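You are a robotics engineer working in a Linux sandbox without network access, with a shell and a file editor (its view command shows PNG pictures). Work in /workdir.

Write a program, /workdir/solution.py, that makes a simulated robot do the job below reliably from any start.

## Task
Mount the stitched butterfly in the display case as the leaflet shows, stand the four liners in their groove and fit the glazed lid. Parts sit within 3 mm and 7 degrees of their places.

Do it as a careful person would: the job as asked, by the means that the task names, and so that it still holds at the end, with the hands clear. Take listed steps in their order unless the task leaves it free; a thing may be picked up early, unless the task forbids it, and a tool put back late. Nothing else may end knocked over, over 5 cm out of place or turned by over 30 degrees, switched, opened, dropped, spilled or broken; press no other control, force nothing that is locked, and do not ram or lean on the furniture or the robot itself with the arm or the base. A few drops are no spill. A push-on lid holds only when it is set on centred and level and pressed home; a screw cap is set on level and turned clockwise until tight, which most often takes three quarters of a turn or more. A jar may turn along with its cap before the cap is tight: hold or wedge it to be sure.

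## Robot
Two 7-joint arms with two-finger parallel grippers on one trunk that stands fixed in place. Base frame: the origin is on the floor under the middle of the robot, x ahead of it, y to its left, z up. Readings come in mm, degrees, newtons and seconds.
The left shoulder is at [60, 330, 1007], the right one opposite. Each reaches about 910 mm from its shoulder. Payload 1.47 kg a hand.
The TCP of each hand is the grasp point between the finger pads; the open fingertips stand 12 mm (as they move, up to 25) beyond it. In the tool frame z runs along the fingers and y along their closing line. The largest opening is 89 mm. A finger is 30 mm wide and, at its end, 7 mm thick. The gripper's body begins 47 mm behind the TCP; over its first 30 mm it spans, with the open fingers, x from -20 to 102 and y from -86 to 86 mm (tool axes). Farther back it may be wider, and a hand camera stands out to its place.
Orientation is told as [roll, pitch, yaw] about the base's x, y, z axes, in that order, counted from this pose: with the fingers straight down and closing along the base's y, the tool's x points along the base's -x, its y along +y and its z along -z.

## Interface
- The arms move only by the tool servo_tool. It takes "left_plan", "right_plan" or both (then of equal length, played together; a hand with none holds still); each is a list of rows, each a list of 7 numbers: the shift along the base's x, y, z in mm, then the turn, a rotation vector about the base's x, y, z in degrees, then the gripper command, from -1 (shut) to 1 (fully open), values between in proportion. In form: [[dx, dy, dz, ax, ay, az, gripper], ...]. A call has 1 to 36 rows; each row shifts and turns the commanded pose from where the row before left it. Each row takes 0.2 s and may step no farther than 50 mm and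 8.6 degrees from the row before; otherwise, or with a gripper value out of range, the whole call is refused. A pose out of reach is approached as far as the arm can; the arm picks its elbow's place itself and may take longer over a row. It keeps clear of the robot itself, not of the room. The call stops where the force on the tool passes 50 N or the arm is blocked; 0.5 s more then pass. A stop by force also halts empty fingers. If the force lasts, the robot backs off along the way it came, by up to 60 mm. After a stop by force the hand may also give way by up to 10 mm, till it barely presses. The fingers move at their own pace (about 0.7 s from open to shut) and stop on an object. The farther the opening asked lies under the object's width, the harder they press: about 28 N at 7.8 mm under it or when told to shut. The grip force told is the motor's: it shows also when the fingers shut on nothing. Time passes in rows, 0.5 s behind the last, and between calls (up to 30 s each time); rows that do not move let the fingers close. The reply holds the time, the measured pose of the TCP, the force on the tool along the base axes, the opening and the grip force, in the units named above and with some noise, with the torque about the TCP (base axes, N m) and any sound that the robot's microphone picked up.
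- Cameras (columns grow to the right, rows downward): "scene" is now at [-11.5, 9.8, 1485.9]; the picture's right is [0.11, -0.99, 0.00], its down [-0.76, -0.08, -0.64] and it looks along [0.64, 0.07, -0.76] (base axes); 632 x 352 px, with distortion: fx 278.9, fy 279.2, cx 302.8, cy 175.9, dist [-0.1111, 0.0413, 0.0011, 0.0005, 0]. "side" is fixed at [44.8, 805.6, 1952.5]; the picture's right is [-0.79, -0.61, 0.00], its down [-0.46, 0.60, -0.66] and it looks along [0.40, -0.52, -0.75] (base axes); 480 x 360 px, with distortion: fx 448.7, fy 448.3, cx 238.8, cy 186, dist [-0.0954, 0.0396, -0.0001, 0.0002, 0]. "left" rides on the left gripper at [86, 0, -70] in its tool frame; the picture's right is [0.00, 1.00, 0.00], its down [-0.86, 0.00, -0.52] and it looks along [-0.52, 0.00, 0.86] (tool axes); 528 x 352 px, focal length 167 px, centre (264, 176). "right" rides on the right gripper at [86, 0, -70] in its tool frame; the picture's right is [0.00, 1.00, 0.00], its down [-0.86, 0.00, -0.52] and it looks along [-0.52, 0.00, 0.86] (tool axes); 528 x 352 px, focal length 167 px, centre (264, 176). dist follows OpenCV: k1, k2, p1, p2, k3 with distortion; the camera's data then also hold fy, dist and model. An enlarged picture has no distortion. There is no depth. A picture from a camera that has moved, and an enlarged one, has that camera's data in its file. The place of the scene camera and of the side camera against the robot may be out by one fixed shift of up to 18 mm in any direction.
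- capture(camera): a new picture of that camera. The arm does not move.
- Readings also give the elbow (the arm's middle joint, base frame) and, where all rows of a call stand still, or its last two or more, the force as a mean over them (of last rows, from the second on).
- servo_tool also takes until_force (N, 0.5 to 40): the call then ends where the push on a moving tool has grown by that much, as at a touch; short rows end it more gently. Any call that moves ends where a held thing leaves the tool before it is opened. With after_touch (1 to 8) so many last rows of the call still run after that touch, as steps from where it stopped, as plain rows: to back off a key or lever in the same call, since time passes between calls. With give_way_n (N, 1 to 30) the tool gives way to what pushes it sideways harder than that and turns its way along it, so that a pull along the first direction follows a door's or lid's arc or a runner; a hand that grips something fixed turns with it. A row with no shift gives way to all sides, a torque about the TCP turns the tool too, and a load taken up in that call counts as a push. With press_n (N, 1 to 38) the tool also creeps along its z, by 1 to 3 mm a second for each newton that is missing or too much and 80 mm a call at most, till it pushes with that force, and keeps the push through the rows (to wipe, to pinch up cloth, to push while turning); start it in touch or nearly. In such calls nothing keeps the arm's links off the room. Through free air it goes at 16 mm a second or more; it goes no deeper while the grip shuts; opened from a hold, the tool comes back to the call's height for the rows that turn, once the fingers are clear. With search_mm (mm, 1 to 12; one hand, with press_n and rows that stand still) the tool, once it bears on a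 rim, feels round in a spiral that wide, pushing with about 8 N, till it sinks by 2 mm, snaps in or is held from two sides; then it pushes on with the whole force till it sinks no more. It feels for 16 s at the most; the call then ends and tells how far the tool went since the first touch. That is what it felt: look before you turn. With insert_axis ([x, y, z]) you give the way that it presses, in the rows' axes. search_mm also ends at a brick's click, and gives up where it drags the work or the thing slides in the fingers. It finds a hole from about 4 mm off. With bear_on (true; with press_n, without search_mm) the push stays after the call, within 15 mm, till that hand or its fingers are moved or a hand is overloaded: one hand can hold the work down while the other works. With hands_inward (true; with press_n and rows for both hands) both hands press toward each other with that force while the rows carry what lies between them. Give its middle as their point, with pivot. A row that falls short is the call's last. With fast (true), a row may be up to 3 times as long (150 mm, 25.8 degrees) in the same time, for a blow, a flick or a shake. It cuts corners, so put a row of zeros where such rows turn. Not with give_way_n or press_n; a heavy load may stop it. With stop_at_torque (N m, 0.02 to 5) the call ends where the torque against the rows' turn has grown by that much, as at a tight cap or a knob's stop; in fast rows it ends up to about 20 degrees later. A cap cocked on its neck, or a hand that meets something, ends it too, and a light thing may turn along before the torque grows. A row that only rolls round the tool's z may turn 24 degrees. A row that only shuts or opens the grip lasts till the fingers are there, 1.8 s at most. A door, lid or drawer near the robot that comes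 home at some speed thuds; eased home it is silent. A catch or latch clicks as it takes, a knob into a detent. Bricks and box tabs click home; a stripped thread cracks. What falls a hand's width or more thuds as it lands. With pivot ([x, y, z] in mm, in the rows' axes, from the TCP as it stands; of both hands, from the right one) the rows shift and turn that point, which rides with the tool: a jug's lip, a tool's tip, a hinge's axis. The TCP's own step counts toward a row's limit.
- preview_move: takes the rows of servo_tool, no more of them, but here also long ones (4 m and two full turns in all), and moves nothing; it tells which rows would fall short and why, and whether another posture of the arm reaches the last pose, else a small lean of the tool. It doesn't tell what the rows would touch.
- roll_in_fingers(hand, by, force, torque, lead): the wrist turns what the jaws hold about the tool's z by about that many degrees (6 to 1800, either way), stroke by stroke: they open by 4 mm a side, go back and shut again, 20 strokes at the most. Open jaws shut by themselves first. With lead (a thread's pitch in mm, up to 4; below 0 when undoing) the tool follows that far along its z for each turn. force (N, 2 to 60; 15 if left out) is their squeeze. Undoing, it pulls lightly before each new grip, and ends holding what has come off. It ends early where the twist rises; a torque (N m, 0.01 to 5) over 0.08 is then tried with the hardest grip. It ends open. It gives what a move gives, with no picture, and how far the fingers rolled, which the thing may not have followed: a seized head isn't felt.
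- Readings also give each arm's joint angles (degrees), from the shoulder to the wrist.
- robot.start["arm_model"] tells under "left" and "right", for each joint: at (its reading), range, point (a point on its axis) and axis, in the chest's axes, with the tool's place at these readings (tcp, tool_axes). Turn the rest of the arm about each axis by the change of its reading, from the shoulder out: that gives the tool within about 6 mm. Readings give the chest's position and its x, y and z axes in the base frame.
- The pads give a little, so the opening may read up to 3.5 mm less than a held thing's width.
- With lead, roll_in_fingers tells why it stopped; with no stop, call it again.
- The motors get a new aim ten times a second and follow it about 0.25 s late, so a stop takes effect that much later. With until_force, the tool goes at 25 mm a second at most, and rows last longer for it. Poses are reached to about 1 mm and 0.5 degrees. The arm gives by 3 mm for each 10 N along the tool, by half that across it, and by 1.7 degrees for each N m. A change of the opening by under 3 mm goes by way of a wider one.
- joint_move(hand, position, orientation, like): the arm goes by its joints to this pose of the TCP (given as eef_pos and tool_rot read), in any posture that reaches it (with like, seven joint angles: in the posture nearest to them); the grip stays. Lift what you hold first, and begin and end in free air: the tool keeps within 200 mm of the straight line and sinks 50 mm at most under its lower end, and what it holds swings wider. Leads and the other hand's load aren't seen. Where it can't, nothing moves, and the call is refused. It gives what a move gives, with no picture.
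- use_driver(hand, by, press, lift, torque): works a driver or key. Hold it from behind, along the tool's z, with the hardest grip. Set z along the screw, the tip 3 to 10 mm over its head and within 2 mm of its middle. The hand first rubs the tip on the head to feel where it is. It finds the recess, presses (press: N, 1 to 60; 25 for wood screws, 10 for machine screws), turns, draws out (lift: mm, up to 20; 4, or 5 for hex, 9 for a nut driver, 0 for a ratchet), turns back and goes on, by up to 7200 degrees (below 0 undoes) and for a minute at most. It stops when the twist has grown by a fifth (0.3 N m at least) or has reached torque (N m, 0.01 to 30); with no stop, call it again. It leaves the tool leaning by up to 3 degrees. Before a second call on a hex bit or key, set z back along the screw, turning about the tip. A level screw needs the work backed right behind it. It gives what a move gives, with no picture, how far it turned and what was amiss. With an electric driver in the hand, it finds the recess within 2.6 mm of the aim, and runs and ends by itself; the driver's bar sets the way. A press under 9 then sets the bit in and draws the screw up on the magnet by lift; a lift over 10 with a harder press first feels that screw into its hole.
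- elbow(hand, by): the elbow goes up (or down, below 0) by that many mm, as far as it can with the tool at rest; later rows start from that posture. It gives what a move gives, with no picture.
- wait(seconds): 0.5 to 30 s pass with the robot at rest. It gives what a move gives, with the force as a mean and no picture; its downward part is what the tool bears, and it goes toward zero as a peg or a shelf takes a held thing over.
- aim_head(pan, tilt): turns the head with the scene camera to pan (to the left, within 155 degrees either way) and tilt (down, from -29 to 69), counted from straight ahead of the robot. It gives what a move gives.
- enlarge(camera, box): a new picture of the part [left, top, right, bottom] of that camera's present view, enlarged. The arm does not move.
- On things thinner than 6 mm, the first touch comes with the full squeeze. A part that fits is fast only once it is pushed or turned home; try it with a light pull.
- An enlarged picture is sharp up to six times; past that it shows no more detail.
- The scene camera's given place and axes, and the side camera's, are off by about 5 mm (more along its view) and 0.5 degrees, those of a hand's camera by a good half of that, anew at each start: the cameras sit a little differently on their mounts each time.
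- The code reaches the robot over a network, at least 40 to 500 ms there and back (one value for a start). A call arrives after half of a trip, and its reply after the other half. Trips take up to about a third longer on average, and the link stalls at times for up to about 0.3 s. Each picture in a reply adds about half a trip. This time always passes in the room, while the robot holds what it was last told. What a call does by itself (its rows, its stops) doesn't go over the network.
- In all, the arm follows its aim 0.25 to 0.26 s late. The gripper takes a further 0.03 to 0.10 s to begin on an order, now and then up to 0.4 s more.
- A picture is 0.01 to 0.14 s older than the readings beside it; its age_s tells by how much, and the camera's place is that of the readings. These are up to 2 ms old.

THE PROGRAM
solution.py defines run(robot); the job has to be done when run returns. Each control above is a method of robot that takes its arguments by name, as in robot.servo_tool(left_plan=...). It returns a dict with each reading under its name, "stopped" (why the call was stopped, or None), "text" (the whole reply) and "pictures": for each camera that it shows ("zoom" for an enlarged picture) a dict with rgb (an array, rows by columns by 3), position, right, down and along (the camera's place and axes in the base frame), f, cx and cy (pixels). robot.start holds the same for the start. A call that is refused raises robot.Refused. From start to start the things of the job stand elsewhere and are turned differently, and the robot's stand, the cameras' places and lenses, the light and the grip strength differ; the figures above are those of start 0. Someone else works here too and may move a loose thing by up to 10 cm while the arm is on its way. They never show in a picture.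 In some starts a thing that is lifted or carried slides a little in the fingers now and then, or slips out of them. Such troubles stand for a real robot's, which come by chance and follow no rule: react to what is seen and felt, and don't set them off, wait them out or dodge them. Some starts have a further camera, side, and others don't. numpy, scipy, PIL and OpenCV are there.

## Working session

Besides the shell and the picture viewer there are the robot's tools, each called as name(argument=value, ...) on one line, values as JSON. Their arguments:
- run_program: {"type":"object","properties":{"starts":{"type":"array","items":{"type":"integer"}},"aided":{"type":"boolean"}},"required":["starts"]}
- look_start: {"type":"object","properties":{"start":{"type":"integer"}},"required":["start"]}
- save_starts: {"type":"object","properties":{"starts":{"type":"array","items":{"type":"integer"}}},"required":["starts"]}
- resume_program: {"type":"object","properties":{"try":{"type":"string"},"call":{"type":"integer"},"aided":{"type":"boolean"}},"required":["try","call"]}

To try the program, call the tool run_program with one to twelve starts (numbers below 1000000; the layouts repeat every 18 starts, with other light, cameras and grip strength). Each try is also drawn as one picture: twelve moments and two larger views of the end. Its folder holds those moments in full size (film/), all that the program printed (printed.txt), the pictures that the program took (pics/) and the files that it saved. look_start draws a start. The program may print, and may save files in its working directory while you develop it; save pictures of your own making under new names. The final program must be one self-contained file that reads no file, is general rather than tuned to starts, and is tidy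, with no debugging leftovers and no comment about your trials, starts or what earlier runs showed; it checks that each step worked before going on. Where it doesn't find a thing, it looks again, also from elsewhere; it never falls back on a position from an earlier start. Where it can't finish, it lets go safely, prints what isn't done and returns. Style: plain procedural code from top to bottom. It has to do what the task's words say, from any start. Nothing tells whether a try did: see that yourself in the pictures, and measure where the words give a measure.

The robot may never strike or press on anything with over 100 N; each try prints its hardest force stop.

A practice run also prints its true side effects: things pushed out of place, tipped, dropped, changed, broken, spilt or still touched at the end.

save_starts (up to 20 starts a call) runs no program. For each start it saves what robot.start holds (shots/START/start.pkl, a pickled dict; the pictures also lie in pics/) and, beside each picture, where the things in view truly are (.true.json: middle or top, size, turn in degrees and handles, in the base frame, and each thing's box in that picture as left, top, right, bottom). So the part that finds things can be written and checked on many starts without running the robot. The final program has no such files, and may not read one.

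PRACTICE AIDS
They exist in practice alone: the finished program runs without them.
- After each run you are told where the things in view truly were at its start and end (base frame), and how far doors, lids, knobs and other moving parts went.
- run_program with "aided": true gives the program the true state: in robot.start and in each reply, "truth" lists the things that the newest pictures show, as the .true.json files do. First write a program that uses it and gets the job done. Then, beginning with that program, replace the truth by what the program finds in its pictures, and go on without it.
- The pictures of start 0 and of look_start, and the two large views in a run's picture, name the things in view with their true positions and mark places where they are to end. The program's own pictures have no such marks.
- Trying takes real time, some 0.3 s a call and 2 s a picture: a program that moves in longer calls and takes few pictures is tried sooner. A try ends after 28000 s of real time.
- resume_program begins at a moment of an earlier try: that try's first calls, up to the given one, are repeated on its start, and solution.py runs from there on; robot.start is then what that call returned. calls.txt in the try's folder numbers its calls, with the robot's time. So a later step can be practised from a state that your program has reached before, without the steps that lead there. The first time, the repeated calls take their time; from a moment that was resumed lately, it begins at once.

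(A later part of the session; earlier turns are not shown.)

View /workdir/pics/a.png

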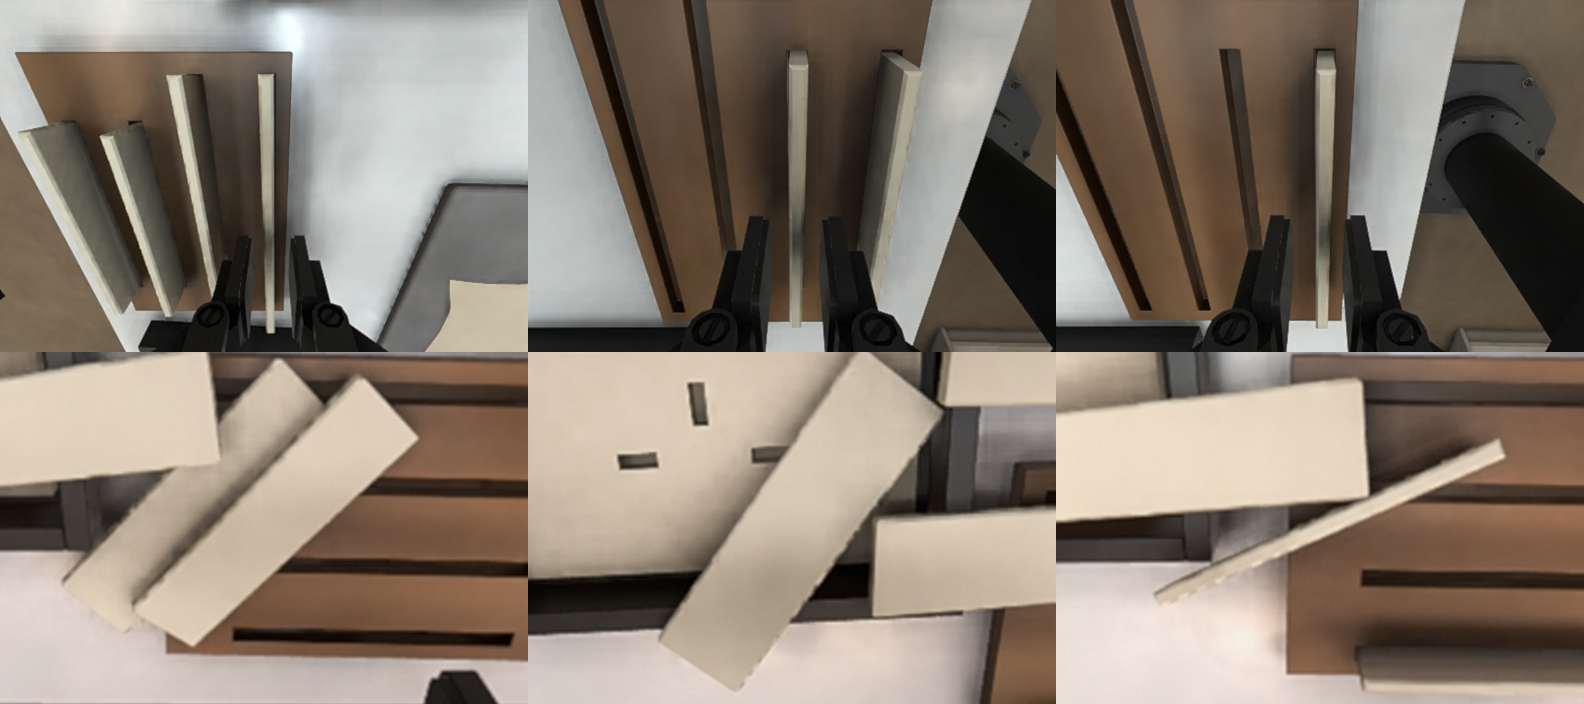

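```bash
cd /workdir/src; wc -l *.py; cat 0_head.py 1_shapes.py
```

```text
   75 0_head.py
  102 1_shapes.py
  150 2_vision.py
   93 3_wings.py
  156 4_robot.py
  184 5_find.py
  301 6_job.py
 1061 total
"""Mounts the butterfly in the display case, stands the liners in their groove and fits the lid.

Poses are 4x4 matrices in the base frame (mm, degrees). A thing's frame lies in the middle of its underside,
with x along its long side and z up. A hand's frame lies at the TCP, with x along the closing line,
y toward its camera and z back along the fingers.
"""
import cv2
import numpy as np
from numpy.linalg import inv, norm
from scipy.ndimage import map_coordinates
from scipy.optimize import least_squares
from scipy.spatial.transform import Rotation

STATE = {}


# ---------------------------------------------------------------- geometry

def shift(x=0, y=0, z=0):
    pose = np.eye(4)
    pose[:3, 3] = x, y, z
    return pose


def turn(x=0, y=0, z=0):
    pose = np.eye(4)
    pose[:3, :3] = Rotation.from_rotvec([x, y, z], degrees=True).as_matrix()
    return pose


def carry(pose, points):
    return np.asarray(points, float) @ pose[:3, :3].T + pose[:3, 3]


def nudged(pose, change):
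    return pose @ shift(*change[:3]) @ turn(*change[3:])


def rotvec(matrix):
    return Rotation.from_matrix(matrix[:3, :3]).as_rotvec(degrees=True)


def offset(first, second):
    """The shift and turn that lead from the first pose to the second, in the first one's axes."""
    between = inv(first) @ second
    return np.r_[between[:3, 3], rotvec(between)]


def wrapped(angle, period=360):
    return (angle + period / 2) % period - period / 2


def heading(pose):
    """The part of a pose's turn that goes about the vertical."""
    return np.degrees(np.arctan2(pose[1, 0] - pose[0, 1], pose[0, 0] + pose[1, 1]))


def lean(pose):
    return np.degrees(np.arccos(np.clip(pose[2, 2], -1, 1)))


def upright(pose, z=None):
    return shift(pose[0, 3], pose[1, 3], pose[2, 3] if z is None else z) @ turn(z=heading(pose))


def solve(misfit, spread, noise):
    """The change that makes the misfits smallest, outliers aside; spread tells how far each unknown may be off."""
    spread = np.asarray(spread, float)
    free = np.eye(len(spread))[spread > 0] * spread

    def costs(unknown):
        error = misfit(unknown @ free) / noise
        return np.r_[np.sign(error) * np.sqrt(np.log1p(error ** 2)), unknown]
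    return least_squares(costs, np.zeros(len(free)), method="lm", xtol=1e-4, ftol=1e-4).x @ free


# ---------------------------------------------------------------- the things; a shape is a list of convex solids

def box(xs, ys, zs):
    return np.array([[x, y, z] for x in xs for y in ys for z in zs], float)


def slab(length, width, low, high, x=0, y=0):
    return box((x - length / 2, x + length / 2), (y - width / 2, y + width / 2), {low, high})


def walls(length, width, thick, low, high):
    return ([slab(length, thick, low, high, y=side * (width - thick) / 2) for side in (-1, 1)]
            + [slab(thick, width, low, high, x=side * (length - thick) / 2) for side in (-1, 1)])


def ring(radius, count=16):
    angles = np.arange(count) * 2 * np.pi / count
    return radius * np.stack([np.cos(angles), np.sin(angles), 0 * angles], 1)


def spindle(*stations):
    return np.vstack([ring(radius)[:, [0, 2, 1]] * [1, 1, 1.22] + [0, y, 28.2] for y, radius in stations])


def wing(side, colour, top, outline, eye, root, slot, grip, width):
    """A wing from the measures of the left one; side is 1 for that and -1 for its mirror image."""
    mirror = np.array([side, 1, 1])
    outline = np.c_[np.reshape(outline, (-1, 2)), np.zeros(len(outline) // 2)] * mirror
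    return {"kind": "wing", "hand": "left", "colour": colour, "top": top, "outline": outline,
            "shape": [np.vstack([outline + [0, 0, top], outline + [0, 0, top - 6]]), slab(20, 12, 8, top - 6)],
            "eye": [*eye, 0] * mirror, "root": [*root, 0] * mirror, "seat": shift(side * slot[0], slot[1], FLOOR),
            "foot": slab(14, 5, 0, 0), "rim": PAD, "grip": shift(side * grip[0], grip[1], top - grip[2]) @ turn(z=side * grip[3]), "width": width}


def liner(length, row, seat, rim):
    return {"kind": "liner", "hand": "right", "top": 37, "length": length, "stand": shift(0, row, GROOVE), "seat": seat, "rim": rim,
            "foot": slab(length, 6, 0, 0),
            "shape": [np.vstack([slab(length, 6, 1, 36), slab(length - 2, 4, 0, 37)])],
            "strip": np.vstack([slab(length, 6, 36, 36), slab(length - 2, 4, 37, 37)]),
            "grip": shift(z=28) @ turn(z=90), "width": 6}


GROOVE, FLOOR, PAD, WALL, LINED = 4.5, 6, 14, 32, 42
HIND = {"colour": "orange", "top": 19, "eye": (-5.25, -7.8), "root": (17.2, 25), "slot": (-24.8, -18.8),
        "grip": (-0.9, 5.2, 7.5, -8.5), "width": 35,
        "outline": (18.5, 26, 19, 23, 13.8, -9.8, 10, -19.7, 5, -26.8, -0.8, -29.4, -6.5, -26.8, -12, -20.8,
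                    -16, -12.5, -18.6, 2.2, -17.5, 11, -13.8, 17.4, 15.5, 26.5)}
FORE = {"colour": "blue", "top": 26, "eye": (-9.3, 4.8), "root": (29.9, -14.7), "slot": (-38.15, 22.65),
        "grip": (0.2, -2.7, 5.5, 48), "width": 37.5,
        "outline": (30.9, -13.1, 23.5, 1.2, 14.7, 10, 3.7, 18.2, -7.3, 22.6, -18.3, 24.5, -24.8, 23, -28.2, 16.8,
                    -12.3, -15.1, -6.2, -20.6, 0.4, -22.5, 9.2, -22.7, 19.1, -20.6, 27.9, -16.4)}
THINGS = {
    "left hind wing": wing(1, **HIND),
    "right hind wing": wing(-1, **HIND),
    "left fore wing": wing(1, **FORE),
    "right fore wing": wing(-1, **FORE),
    "body": {"kind": "body", "hand": "left", "top": 34, "seat": shift(z=FLOOR), "rim": PAD, "grip": shift(z=23.5), "width": 10,
             "foot": slab(5, 14, 0, 0),
             "shape": [spindle((-30.1, 0.85), (-19.6, 4), (-4.3, 4.6), (0.6, 3.65)),
                       spindle((0.6, 3.65), (5.2, 4.95), (13, 4.8), (17.6, 2.8)),
                       spindle((17.6, 2.8), (21.2, 4.1), (25.2, 0.85)),
                       slab(8, 20, 8, 25), np.vstack([slab(5, 14, 1, 8), slab(3, 12, 0, 0)])]},
    "far liner": liner(169, 54, shift(0, 66.75, GROOVE), WALL),
    "near liner": liner(169, 18, shift(0, -66.75, GROOVE), WALL),
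    "left liner": liner(126, -18, shift(-81.75, 0, GROOVE) @ turn(z=90), LINED),
    "right liner": liner(126, -54, shift(81.75, 0, GROOVE) @ turn(z=90), LINED),
    "lid": {"kind": "lid", "hand": "right", "top": 28, "seat": shift(z=WALL), "rim": LINED, "foot": slab(172, 142, 0, 0),
            "shape": walls(190, 160, 9, 0.5, 28), "grip": shift(0, -75.5, 17) @ turn(z=90), "width": 9,
            "pattern": ("dark", 190, 160, 10, 16)},
    "case": {"kind": "case", "pattern": ("dark", 190, 160, 10, 16),
             "shape": [np.vstack(parts) for parts in zip(walls(190.3, 160.3, 10, PAD, WALL), walls(190.3, 160.3, 16.6, PAD, PAD),
                                                         walls(190.3, 160.3, 0.1, 0, 0))]
             + [slab(14.6, 5.6, PAD, PAD, side * x, y) for x, y in (HIND["slot"], FORE["slot"]) for side in (-1, 1)]
             + [slab(5.6, 14.6, PAD, PAD)]},
    "block": {"kind": "block", "shape": [slab(190, 132, 0, 14)], "pattern": ("brown", 190, 132, 0, 14)},
    "board": {"kind": "board", "shape": [slab(200, 180, 0, 14)], "pattern": ("brown", 200, 180, 0, 14)},
}
THINGS["body"]["pattern"] = ("plum", 48, 8, 0, 30)
for _thing in list(THINGS.values())[:4]:
    _thing["pattern"] = (_thing["colour"], 48, 28, 0, 26)


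def solids(name, pose):
    return [carry(pose, solid) for solid in THINGS[name]["shape"]]


def corners(name, pose):
    return np.vstack(solids(name, pose))


def finger_length(width):
    """How far the fingertips stand beyond the TCP at this opening."""
    return np.interp(width, [0, 22, 44, 62, 89], [24.6, 25, 23.8, 20.8, 12])


def gripper(pose, width):
    tip, gap = -finger_length(width), width / 2
    half = [box((gap, gap + 6.5), (-16, 16), (tip, tip + 40)), box((gap, gap + 13), (-9, 9), (tip + 7, tip + 45)),
            np.vstack([box((gap, gap + 16), (-10, 10), [tip + 40]), box((gap + 5, gap / 1.5 + 58), (-10, 10), [tip + 70])])]
    return [carry(pose, solid * [side, 1, 1]) for solid in half for side in (-1, 1)]
```

```bash
cd /workdir/src; cat 2_vision.py 3_wings.py
```

```text
# ---------------------------------------------------------------- pictures

def read_picture(shot, camera):
    given = shift(*shot["position"])
    given[:3, :3] = Rotation.from_matrix(np.stack([shot["right"], shot["down"], shot["along"]], 1)).as_matrix()
    rgb = cv2.GaussianBlur(shot["rgb"].astype(np.float32), (0, 0), 0.6)
    return {"given": given, "pose": nudged(given, STATE["mount"][camera]), "f": shot["f"],
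            "centre": np.array([shot["cx"], shot["cy"]]) - 0.5, "rgb": rgb, "gray": rgb.mean(2), "blockers": []}


def project(pic, points):
    seen = carry(inv(pic["pose"]), points)
    return pic["centre"] + pic["f"] * seen[..., :2] / np.maximum(seen[..., 2:], 5)


def on_plane(pic, pixels, plane):
    """Where the rays through these pixels meet the plane z = 0 of a frame, in that frame."""
    camera = inv(plane) @ pic["pose"]
    rays = np.c_[(pixels - pic["centre"]) / pic["f"], np.ones(len(pixels))] @ camera[:3, :3].T
    return camera[:3, 3] - rays * camera[2, 3] / rays[:, 2:]


def plan_grid(half, step):
    """The points of a square plan view that reaches so far from a frame's origin."""
    ticks = np.arange(-round(half / step), round(half / step) + 1) * step
    return np.stack(np.broadcast_arrays(ticks[None], -ticks[:, None], 0.0), -1)


def plan_view(pic, plane, grid):
    pixels = project(pic, carry(plane, grid)).astype(np.float32)
    return cv2.remap(pic["rgb"], pixels[..., 0], pixels[..., 1], cv2.INTER_LINEAR, borderValue=(np.nan,) * 3)


def hull(pic, solid):
    """A solid's outline in a picture: the corners' numbers, their pixels and the outward normals of the sides."""
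    pixels = project(pic, solid)
    order = cv2.convexHull(pixels.astype(np.float32), returnPoints=False).ravel()
    sides = np.roll(pixels[order], -1, 0) - pixels[order]
    return order, pixels[order], sides[:, ::-1] * [1, -1] / (norm(sides, axis=1)[:, None] + 1e-9)


def outside(outline, pixels):
    _, corners, normals = outline
    return (pixels @ normals.T - (corners * normals).sum(1)).max(1)


def outline_points(shape, cover, pose, pic):
    """Points along a shape's outline where nothing covers it, their outward normals and the size of a pixel there."""
    hulls = [hull(pic, carry(pose, solid)) for solid in shape]
    points, normals, owners = [], [], []
    for number, (solid, (order, _, out)) in enumerate(zip(shape, hulls)):
        for first, second, normal in zip(solid[order], solid[np.roll(order, -1)], out):
            count = round(0.9 * norm(second - first) ** 0.65)
            points += [first + (second - first) * (k + 1) / (count + 1) for k in range(count)]
            normals += [normal] * count
            owners += [number] * count
    points, normals = np.array(points), np.array(normals)
    pixels = project(pic, carry(pose, points))
    size = carry(inv(pic["pose"]) @ pose, points)[:, 2] / pic["f"]
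    seen = (size > 0) & (pixels > 4).all(1) & (pixels < np.array(pic["gray"].shape[::-1]) - 5).all(1)
    for number, outline in enumerate(hulls):
        seen &= (outside(outline, pixels + 2 * normals) > 0) | (np.array(owners) == number)
    for solid in pic["blockers"] + [carry(pose, solid) for solid in cover]:
        seen &= outside(hull(pic, solid), pixels) * size > 1
    return points[seen], normals[seen], size[seen]


def contrast(pic, pixels, outward, tone):
    """The step in brightness across these pixels. Tone is -1 for a dark thing, 1 for a light one, 0 for either."""
    inner, outer = [map_coordinates(pic["gray"], (pixels + side * outward).T[::-1], order=1, mode="nearest").T for side in (-1, 1)]
    return np.maximum(tone * (inner - outer), 0) if tone else np.abs(inner - outer)


def edge_marks(shape, tone, cover, pose, pic, reach):
    """Looks for edges across a shape's outline, so far to either side."""
    points, normals, size = outline_points(shape, cover, pose, pic)
    pixels = project(pic, carry(pose, points))
    steps = np.linspace(-1, 1, 41) * np.maximum(reach / size, 2.5)[:, None]
    rise = contrast(pic, pixels[:, None] + normals[:, None] * steps[..., None], 0.8 * normals[:, None], tone)
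    best = (rise * (1 - 0.4 * np.linspace(-1, 1, 41) ** 2)).argmax(1)
    peak, place = [values[np.arange(len(points)), best][:, None] for values in (rise, steps)]
    weight = np.maximum(rise - 0.6 * peak, 0) * (np.abs(steps - place) < 2.5) + 1e-9
    found = pixels + normals * ((weight * steps).sum(1) / weight.sum(1))[:, None]
    sharp = (peak[:, 0] > 5) & (best > 0) & (best < 40)
    return {"points": points[sharp], "normals": normals[sharp], "found": found[sharp], "size": size[sharp],
            "sought": len(points)}


def edge_misfit(marks, pose, pic):
    return ((project(pic, carry(pose, marks["points"])) - marks["found"]) * marks["normals"]).sum(1) * marks["size"]


def fit(outlines, pose, pics, spread, reach):
    """Draws outlines (shape, tone, cover) onto their edges in the pictures. Gives the pose and the share that matches."""
    for now in [r for r in (16, 10, 6, 4, 2.5, 1.5, 1) if r <= reach]:
        marks = [(edge_marks(*outline, pose, pic, now), pic) for outline in outlines for pic in pics]
        pose = nudged(pose, solve(lambda change: np.concatenate(
            [edge_misfit(m, nudged(pose, change), pic) for m, pic in marks]), spread, now / 5))
    hits = sum((np.abs(edge_misfit(m, pose, pic)) < 0.35 + m["size"] / 2).sum() for m, pic in marks)
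    return pose, hits / max(20, sum(m["sought"] for m, _ in marks))


def tint(view, white, colour):
    """How well each point of a plan view has this colour, from 0 to 1."""
    red, green, blue = np.moveaxis(np.nan_to_num(view / white, nan=0.7), 2, 0)
    warmth = (red - blue) / (red + blue + 0.05)
    amounts = {"dark": [(0.47 - np.maximum(red, blue)) / 0.15, (0.27 - np.abs(warmth)) / 0.08],
               "plum": [(0.38 - red) / 0.1, ((red - green) / (red + green + 0.02) - 0.015) / 0.04, (0.2 - warmth) / 0.08],
               "brown": [(warmth - 0.04) / 0.08, (0.68 - green) / 0.1, (red - 0.2) / 0.08],
               "orange": [(warmth - 0.33) / 0.12, (red - 0.4) / 0.15],
               "blue": [(-warmth - 0.08) / 0.12]}[colour]
    return np.clip(np.min(amounts, 0), 0, 1).astype(np.float32)


def front_edge(pic):
    """How far ahead of the robot the light table top begins."""
    points = np.stack(np.broadcast_arrays(np.arange(200.0, 700, 2)[:, None], np.arange(-520.0, 400, 10), STATE["table"]), -1)
    light = np.percentile(np.nan_to_num(plan_view(pic, shift(), points)).min(2), 80, axis=1)
    return points[light < 0.8 * np.median(light[-40:]), 0, 0].max(initial=200)


def sightings(name, pic, around, half):
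    """Rough poses of what has a thing's colour and size in a picture, the best first."""
    colour, length, width, band, height = THINGS[name]["pattern"]
    step, margin = (4, 20) if length > 100 else (2, 8)
    plane = shift(around[0], around[1], STATE["table"] + height)
    grid, small = plan_grid(half + length / 2, step), plan_grid(0.7 * length + 2 * margin, step)
    view = plan_view(pic, plane, grid)
    bright = pic["rgb"][pic["gray"] >= np.percentile(pic["gray"], 65)]
    values = tint(view, np.median(bright, 0), colour)
    headings, scores = np.arange(-180, 0, 5), []
    for angle in headings:
        local = carry(turn(z=-angle), small)[..., :2]
        beyond = np.abs(local) - [length / 2, width / 2]
        depth, end = beyond.max(2), beyond.argmax(2)
        border = (depth > 0.5 * margin) & (depth < 1.5 * margin)
        regions = [(depth < 0) & (depth > -(band or width))]
        regions += [border | (depth < -band - margin)] if band else [
            border & (end == axis) & (side * local[..., axis] > 0) for axis in (0, 1) for side in (-1, 1)]
        own, *near = [cv2.filter2D(values, -1, np.float32(region / region.sum())) for region in regions]
        scores.append(own - (np.max(near, 0) + np.mean(near, 0)) / 2)
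    on_table = (norm(grid, axis=2) < half) & (grid[..., 0] + around[0] > STATE["edge"] + 10)
    best, poses = np.max(scores, 0) * on_table, []
    while len(poses) < 4 and best.max() > 0.2:
        spot = np.unravel_index(best.argmax(), best.shape)
        poses.append(plane @ shift(*grid[spot][:2], -height) @ turn(z=headings[np.argmax([s[spot] for s in scores])]))
        best[norm(grid - grid[spot], axis=2) < 0.85 * length] = 0
    return poses


# ---------------------------------------------------------------- the stitching of the wings

def stitches(pic, face, region):
    """Distinct spots of the stitching, seen on a plane within a polygon: their pixels and their looks."""
    grid = plan_grid(48, 0.2)
    view = np.nan_to_num(plan_view(pic, face, grid)).mean(2)
    view -= cv2.GaussianBlur(view, (0, 0), 8)
    view /= np.sqrt(cv2.GaussianBlur(view ** 2, (0, 0), 12) + 16)
    mask = np.zeros(view.shape, np.uint8)
    cv2.fillConvexPoly(mask, cv2.convexHull(np.int32(region[:, :2] * [5, -5] + 240)), 255)
    spots, looks = cv2.SIFT_create(1500, enable_precise_upscale=True).detectAndCompute(
        np.clip(128 + 45 * view, 0, 255).astype(np.uint8), mask)
    places = (np.array([[*spot.pt, 240] for spot in spots]).reshape(-1, 3) - 240) * [0.2, -0.2, 0]
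    return {"places": places, "pixels": project(pic, carry(face, places)), "looks": looks}


def pair_up(first, second):
    """The numbers of the spots that are alike in two sets and agree on one flat surface."""
    if min(len(first["places"]), len(second["places"])) < 12:
        return [], []
    pairs = np.array([[best.queryIdx, best.trainIdx] for best, rival
                      in cv2.BFMatcher().knnMatch(first["looks"], second["looks"], k=2)
                      if best.distance < 0.82 * rival.distance], int).reshape(-1, 2)
    if len(pairs) < 12:
        return [], []
    _, agree = cv2.findHomography(first["places"][pairs[:, 0], :2], second["places"][pairs[:, 1], :2], cv2.RANSAC, 0.5)
    return pairs[agree.ravel() > 0].T


def surface(pics, face, region):
    """The plane of a wing's face from two pictures, or None."""
    for _ in range(2):
        first, second = [stitches(pic, face, region) for pic in pics]
        ones, twos = pair_up(first, second)
        if len(ones) < 12:
            return None
        face = nudged(face, solve(lambda change: (
            on_plane(pics[0], first["pixels"][ones], nudged(face, change))
            - on_plane(pics[1], second["pixels"][twos], nudged(face, change)))[:, :2].ravel(), [0, 0, 30, 60, 60, 0], 0.4))
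    return face


def read_wing(pic, face, names):
    """Tells which wing lies on this plane, by its eye and the fan of its stitches. Gives its name and pose, or None."""
    grid = plan_grid(80, 0.2)
    gray = np.nan_to_num(plan_view(pic, face, grid)).min(2)
    radius = norm(plan_grid(6.2, 0.2), axis=2)
    likeness = cv2.matchTemplate(gray[200:-200, 200:-200], np.float32((radius > 2.25) & (radius < 4.7)), cv2.TM_CCOEFF_NORMED)
    spot = np.array(np.unravel_index(likeness.argmax(), likeness.shape)) + 200 + len(radius) // 2
    eye, share = fit([([ring(4.7)], 1, [])], face @ shift(*grid[tuple(spot)]), [pic], [1, 1, 0, 0, 0, 0], 1)
    if likeness.max() < 0.55 or share < 0.6:
        return None
    gray = np.nan_to_num(plan_view(pic, eye, plan_grid(50, 0.2))).mean(2)
    slope = cv2.Scharr(gray, -1, 1, 0) - 1j * cv2.Scharr(gray, -1, 0, 1)
    real, imaginary, power = [cv2.GaussianBlur(part, (0, 0), 4) for part in ((slope ** 2).real, (slope ** 2).imag, np.abs(slope) ** 2)]
    grain = -(real + 1j * imaginary) / (power + 0.05 * np.median(power[150:350, 150:350]) + 100)
    angles, options = np.radians(np.arange(0, 360, 0.2)), []
    for name in names:
        thing = THINGS[name]
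        polygon = np.float32(thing["outline"][:, :2])
        points = np.array([point for point in plan_grid(30, 1.5).reshape(-1, 3)
                           if cv2.pointPolygonTest(polygon, tuple(point[:2]), True) > 2 and norm(point - thing["eye"]) > 8])
        fan = (points - thing["root"]) @ [1, 1j, 0]
        places = np.outer(np.exp(1j * angles), (points - thing["eye"]) @ [1, 1j, 0])
        seen = map_coordinates(grain, [250 - 5 * places.imag, 250 + 5 * places.real], order=1)
        agree = (seen * np.conj(np.outer(np.exp(1j * angles), fan / np.abs(fan)) ** 2)).real.mean(1)
        options.append((agree.max(), name, np.degrees(angles[agree.argmax()])))
    agree, name, angle = max(options)
    thing = THINGS[name]
    return (name, eye @ turn(z=angle) @ shift(*-thing["eye"][:2], -thing["top"])) if agree > 0.58 else None


def learn_wing(name, pose, pic):
    STATE["stitches"][name] = stitches(pic, pose @ shift(z=THINGS[name]["top"]), THINGS[name]["outline"] * 0.93)


def follow_wing(name, pose, pic):
    """The pose of a wing whose stitching has been learnt, from one picture; None if it isn't near this pose."""
    known, thing = STATE["stitches"][name], THINGS[name]
    for region in (ring(45), thing["outline"]):
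        face = pose @ shift(z=thing["top"])
        seen = stitches(pic, face, region)
        ones, twos = pair_up(known, seen)
        if len(ones) < 15:
            return None
        size = norm(face[:3, 3] - pic["pose"][:3, 3]) / pic["f"]
        for noise in (10, 0.2):
            face = nudged(face, solve(lambda change: size * (project(pic, carry(nudged(face, change), known["places"][ones]))
                                                             - seen["pixels"][twos]).ravel(), [30] * 6, noise))
        pose = face @ shift(z=-thing["top"])
    return pose
```

```bash
cd /workdir/src; cat 4_robot.py 5_find.py
```

```text
# ---------------------------------------------------------------- moving and looking

SIDE = {"left": 1, "right": -1}
OTHER = {"left": "right", "right": "left"}


class Unfinished(Exception):
    """The job can't be taken further."""


def order(control, **arguments):
    reply = getattr(STATE["robot"], control)(**arguments)
    STATE["read"].update(reply)
    return reply


def hand_pose(hand):
    pose = shift(*STATE["read"][hand + "_eef_pos"])
    pose[:3, :3] = Rotation.from_euler("xyz", STATE["read"][hand + "_tool_rot"], degrees=True).as_matrix()
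    return pose @ turn(z=90)


def opening(hand):
    return STATE["read"][hand + "_width"]


def twist(hand, pose):
    """How far the wrist is turned from where its camera stands ahead of it."""
    middle = -35 * SIDE[hand]
    return wrapped(heading(pose) + 90 - middle) + middle


def shoulder(hand):
    return np.array([60, 330 * SIDE[hand], 1007])


def spare_reach(hand, pose):
    flange = carry(pose, [0, 0, 247]) - shoulder(hand)
    along = flange @ pose[:3, 2]
    return 649 - np.hypot(norm(flange - along * pose[:3, 2]) - 76, along)


def strain(hand, pose):
    """A measure of how awkward a pose is for the arm."""
    turned = abs(twist(hand, pose) + 35 * SIDE[hand])
    return max(0, 25 - spare_reach(hand, pose)) + max(0, turned - 135) + 0.02 * turned


def rows_between(hand, start, goal, step):
    first, last = [np.r_[pose[:3, 3], rotvec(turn(z=-heading(pose)) @ pose), twist(hand, pose) - 90] for pose in (start, goal)]
    change = last - first
    count = int(np.ceil(max(norm(change[:3]) / step, (norm(change[3:6]) + abs(change[6])) / min(8, step / 2.5), 1)))
    way = [turn(z=between[6]) @ turn(*between[3:6]) for between in np.linspace(first, last, count + 1)]
    return [[*change[:3] / count, *rotvec(after @ inv(before))] for before, after in zip(way, way[1:])]


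def move(hand, goals, width=None, step=45, rest=1, **options):
    """Leads the hand through these poses, with its fingers told to this width. Tells whether nothing stopped it."""
    if width is not None:
        STATE["width"][hand] = width
    way = [hand_pose(hand), *goals]
    rows = [row for start, goal in zip(way, goals) for row in rows_between(hand, start, goal, step)] + [[0] * 6] * rest
    rows = [[*map(float, row), float(np.clip(STATE["width"][hand] / 44.5 - 1, -1, 1))] for row in rows]
    return not any(order("servo_tool", **{hand + "_plan": rows[first:first + 36]}, **options)["stopped"]
                   for first in range(0, len(rows), 36))


def set_fingers(hand, width):
    move(hand, [], width, rest=3)


def rise(hand, by, step=15, **options):
    return move(hand, [shift(z=by) @ hand_pose(hand)], step=step, rest=0, **options)


def travel(hand, goal, width=None, clear=100, step=45):
    """Goes up, across and down, with the TCP at least so high over the table on the way across."""
    start, low = hand_pose(hand), STATE["table"] + clear
    way = [shift(z=low - pose[2, 3]) @ pose for pose in (start, goal) if pose[2, 3] < low - 2]
    move(hand, way * int(norm(goal[:2, 3] - start[:2, 3]) > 8 or norm(offset(start, goal)[3:]) > 8) + [goal], width, step)
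    joints = STATE["read"][hand + "_joint angles"]
    if abs(joints[2]) > 30 and joints[1] > 20 and lean(goal) < 30:
        order("elbow", hand=hand, by=150)
    return norm(offset(hand_pose(hand), goal)) < 8


def settle(hand, goal, points, within):
    """Corrects the hand's pose until these points, given in its frame, are over their places."""
    for _ in range(6):
        error = carry(goal, points) - carry(hand_pose(hand), points)
        if norm(error * [1, 1, 0.4], axis=1).max() < within:
            break
        move(hand, [goal], step=8, rest=2)


def park(hand):
    place = [360, 440 * SIDE[hand], STATE["table"] + 280]
    if norm(hand_pose(hand)[:3, 3] - place) < 10:
        return
    if hand_pose(hand)[2, 3] < STATE["table"] + 140:
        rise(hand, STATE["table"] + 170 - hand_pose(hand)[2, 3], 45)
    try:
        order("joint_move", hand=hand, position=place, orientation=[0, 0, 180], like=[0, -10, 0, 120, 0, 50, 0])
    except STATE["robot"].Refused:
        travel(hand, shift(*place) @ turn(z=-90))


def make_ready(hand):
    """Clears the other arm away and unwinds this one if its wrist has flipped."""
    park(OTHER[hand])
    joints = STATE["read"][hand + "_joint angles"]
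    if abs(joints[2]) > 90 or abs(joints[4]) > 90 or joints[5] < -5:
        park(hand)


def arm(hand):
    """Solids around the hand's body and the forearm."""
    pose, ball = hand_pose(hand), np.vstack([ring(60, 8), ring(60, 8)[:, [2, 0, 1]], ring(60, 8)[:, [1, 2, 0]]])
    wrist = carry(pose, [0, 0, 247])
    return [carry(pose, slab(40, 40, 55, 90, y=90)), carry(pose, np.vstack([ring(40) + [0, 0, 50], ring(55) + [0, 0, 250]])),
            np.vstack([wrist + 1.5 * ball, STATE["read"][hand + "_elbow"] + 1.5 * ball])]


def look(camera, points):
    """An enlarged picture of these points."""
    whole = STATE["whole"][camera]
    given = hand_pose(camera) @ STATE["wrist"][camera] if camera in SIDE else whole["given"]
    size = np.array(whole["gray"].shape[::-1])
    pixels = np.clip(project({**whole, "pose": nudged(given, STATE["mount"][camera])}, points), 0, size)
    extent = size * np.clip((np.ptp(pixels, axis=0) / size).max(), 0.17, 0.95)
    corner = np.clip((pixels.min(0) + pixels.max(0) - extent) / 2, 0, size - extent)
    frame = [int(value) for value in (*corner, *(corner + extent))]
    pic = read_picture(order("enlarge", camera=camera, box=frame)["pictures"]["zoom"], camera)
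    if camera in SIDE:
        pic["hand"] = pic["given"] @ inv(STATE["wrist"][camera])
        pic["blockers"] = gripper(pic["hand"], opening(camera))
    else:
        pic["blockers"] = [solid for hand in SIDE for solid in gripper(hand_pose(hand), opening(hand)) + arm(hand)]
    return pic


def look_at(camera, name, pose):
    points = corners(name, pose)
    return look(camera, 1.25 * points - 0.25 * points.mean(0))


def look_down(hand, target, radius, height, ahead=0, tilt=18, swing=0):
    """A picture of a spot from the hand's camera, placed so high over it and so far beyond it."""
    pose = turn(z=swing - 90) @ turn(x=tilt)
    pose[:3, 3] = target + carry(turn(z=swing - 90), [0, ahead, height]) - (pose @ STATE["wrist"][hand])[:3, 3]
    while spare_reach(hand, pose) < 15:
        pose[:2, 3] += 0.01 * (shoulder(hand) - pose[:3, 3])[:2]
    make_ready(hand)
    travel(hand, pose, 89)
    return look(hand, target + ring(radius))

# ---------------------------------------------------------------- finding things

FLAT = [10, 10, 0, 0, 0, 8]
LINERS = [name for name in THINGS if "liner" in name]


def without(pics, covered):
    """The pictures, with what these solids cover left out of any fit."""
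    return [{**pic, "blockers": pic["blockers"] + covered} for pic in pics]


def outlines(name):
    """What shows of a thing as it now is: shapes with their tones and the solids that cover them."""
    shape = THINGS[name]["shape"]
    if name == "case":
        return [(shape, -1, [solid for part in STATE["mounted"] for solid in solids(part, THINGS[part]["seat"])])]
    if name == "block":
        stored = [THINGS[part] for part in LINERS if part not in STATE["at"]]
        return [(shape, -1, [carry(part["stand"], part["shape"][0]) for part in stored])] + [
            ([carry(part["stand"], part["strip"])], 1, []) for part in stored]
    return [(shape, 0 if name in LINERS else -1, [])]


def follow(name, pose, pics, spread, reach=4):
    """A thing's exact pose from pictures that show it near this pose, or None."""
    if THINGS[name]["kind"] == "wing":
        return follow_wing(name, pose, pics[0])
    pose, share = fit(outlines(name), pose, pics, spread, reach)
    return pose if share > 0.55 else None


def follow_liner(name, pose, pic):
    """The exact pose of a liner that stands level in line with the hand's camera, or None."""
    slides = np.arange(-10, 10, 0.1)
    end = np.sign(carry(inv(pose), pic["pose"][:3, 3])[0]) * THINGS[name]["length"] / 2
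    upper, lower = [project(pic, carry(pose, [[[end + slide, y, z] for y in (-1.5, 0, 1.5)] for slide in slides])) for z in (36, 1)]
    edges = [upper, np.where(lower[..., 1:] < upper[..., 1:], lower, upper)]
    steps = sum(np.sqrt(contrast(pic, pixels, np.array([0, -1.2]), 1).mean(1)) for pixels in edges)
    pose, share = fit([([THINGS[name]["strip"]], 1, [])], pose @ shift(slides[steps.argmax()]), [pic], [0, 1, 0, 0, 0, 0.3], 2.5)
    return pose if share > 0.5 and steps.max() > 5 else None


def survey():
    """A picture of the whole work place, with the arms out of the way."""
    for hand in SIDE:
        park(hand)
    STATE["survey"] = look("scene", box((380, 850), (-600, 600), [STATE["table"]]))
    STATE["edge"] = front_edge(STATE["survey"])


def rough_places(name, expected):
    """Where a large thing may be: where it was last seen, else what looks like it in a survey."""
    if name in STATE["at"]:
        yield STATE["at"][name]
    for attempt in range(2):
        if attempt or name in STATE["at"]:
            survey()
        found = sightings(name, STATE["survey"], (620, 0), 620)
        yield from sorted(found[:3], key=lambda pose: norm(pose[:2, 3] - expected[:2]))


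def find_large(name, hand, expected):
    """Finds the case, the lid or the liner block on the table."""
    for guess in rough_places(name, expected):
        pic = look_down(hand, carry(guess, [0, 0, 20]), 170, 250, -20)
        for rough in sightings(name, pic, guess[:3, 3], 130)[:2]:
            spread = FLAT if hand in STATE["calibrated"] else [10, 10, 3, 0, 0, 8]
            pose, share = max((fit(outlines(name), rough @ turn(z=angle), [pic], spread, 16)
                               for angle in ((0, 180) if name == "case" and name not in STATE["at"] else (0,))),
                              key=lambda result: result[1])
            if share > 0.72 and abs(pose[2, 3] - STATE["table"]) < 15:
                STATE["at"][name] = pose
                return pose
    raise Unfinished("the " + name + " isn't to be seen")


def sight_in(camera, name, pics, spread):
    """Works out how a camera really sits, from its pictures of one thing. Tells whether they agree."""
    pose, mount = upright(STATE["at"][name], STATE["table"]), STATE["mount"][camera]

    def placed(change):
        return [{**pic, "pose": nudged(pic["given"], mount + change)} for pic in pics]

    for reach in (10, 6, 4, 2.5, 1.5, 1, 1):
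        marks = [edge_marks(*outlines(name)[0], pose, pic, reach) for pic in placed(0)]
        change = solve(lambda change: np.concatenate([edge_misfit(m, nudged(pose, change[6:]), pic) for m, pic
                                                      in zip(marks, placed(change[:6]))]), [5] * 3 + [0.5] * 3 + spread, reach / 5)
        mount, pose = mount + change[:6], nudged(pose, change[6:])
    if min(fit(outlines(name), pose, [pic], [0.01] * 6, 1)[1] for pic in placed(0)) < 0.6:
        return False
    STATE["mount"][camera], STATE["at"][name] = mount, pose
    STATE["calibrated"].append(camera)
    return True


def calibrate(hand, name):
    """Looks at a thing from several sides to learn how the hand's camera sits."""
    for _ in range(3):
        middle = carry(STATE["at"][name], [0, 0, PAD])
        views = ((140, 250, 20, 10, 60), (110, 150, 30, 0, 0), (130, 190, 0, 12, -60), (130, 170, -70, 40, -120))
        pics = [look_down(hand, middle, *view, swing * SIDE[hand]) for *view, swing in views]
        if sight_in(hand, name, pics, [5, 5, 0, 0, 0, 3]):
            return
        find_large(name, hand, middle)
    raise Unfinished("the " + hand + " camera's pictures don't agree")


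def calibrate_head():
    for _ in range(3):
        park("left")
        case = STATE["at"]["case"]
        pic = look("scene", case[:3, 3] + ring(170))
        for rough in sightings("case", pic, case[:3, 3], 50)[:1]:
            STATE["mount"]["scene"] = offset(pic["given"], shift(*case[:2, 3] - rough[:2, 3]) @ pic["pose"])
            if sight_in("scene", "case", [pic], [0] * 6):
                return
        STATE["mount"]["scene"] = np.zeros(6)
        find_large("case", "left", case[:3, 3])
    raise Unfinished("the head camera doesn't show the case")


def two_views(hand, target):
    swing = np.degrees(np.arctan2(*(target - shoulder(hand))[1::-1]))
    return [look_down(hand, target, 52, 160, ahead, tilt, swing) for ahead, tilt in ((-10, 14), (75, 4))]


def identify_wing(names, guess):
    face = guess @ shift(z=THINGS[names[0]]["top"] + 3)
    pics = two_views("left", face[:3, 3])
    face = surface(pics, face, ring(22))
    found = read_wing(pics[0], face, names) if face is not None else None
    if found:
        learn_wing(*found, pics[0])
    return found


def raised(pose, height, pic):
    """A pose moved along its line of sight to this height over the table."""
    sight = pose[:3, 3] - pic["pose"][:3, 3]
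    return shift(*sight * (STATE["table"] + height - pose[2, 3]) / sight[2]) @ pose


def identify_body(guess, wide):
    axis = guess @ shift(z=THINGS["body"]["pattern"][4])
    pics = two_views("left", raised(axis, 22, wide)[:3, 3])
    options = [fit(outlines("body"), raised(axis, height, wide) @ turn(z=angle) @ turn(y=roll) @ shift(0, 2.5, -28.2), pics,
                   [5] * 6 if roll else [5, 5, 6, 0, 0, 10], 10)
               for angle in (90, -90) for height, roll in ((32, 0), (5, 90), (5, -90), (19, 90), (19, -90))]
    pose, share = max(options, key=lambda result: result[1])
    return ("body", pose) if share > 0.6 else None


def find_part(names):
    """Looks for one of these parts of the butterfly, from several places. Gives its name and pose."""
    case = STATE["at"]["case"]
    places = [STATE["at"][name][:3, 3] for name in names if name in STATE["at"]]
    places += [carry(case, [x, y, 0]) for x, y in ((-250, 0), (-130, -50), (-250, 120), (-380, -40), (0, 0))]
    for place in places:
        pic = look_down("left", np.r_[place[:2], STATE["table"] + 20], 190, 300, 0)
        for guess in sightings(names[0], pic, place, 200)[:3]:
            taken = [carry(case @ THINGS[name]["seat"], [0, 0, 0])[:2] for name in STATE["mounted"]
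                     if THINGS[name]["pattern"] == THINGS[names[0]]["pattern"]]
            if all(norm(guess[:2, 3] - spot) > 18 for spot in taken):
                found = identify_body(guess, pic) if names == ["body"] else identify_wing(names, guess)
                if found:
                    return found
    raise Unfinished("the " + names[0] + " isn't to be seen")


def find_liner(name):
    return find_large("block", "right", STATE["at"]["block"][:3, 3]) @ THINGS[name]["stand"]


def find(names):
    kind = THINGS[names[0]]["kind"]
    if kind == "lid":
        name, pose = "lid", find_large("lid", "right", STATE["at"]["lid"][:3, 3])
    elif kind == "liner":
        name, pose = names[0], find_liner(names[0])
    else:
        name, pose = find_part(names)
    STATE["at"][name] = pose
    return name
```

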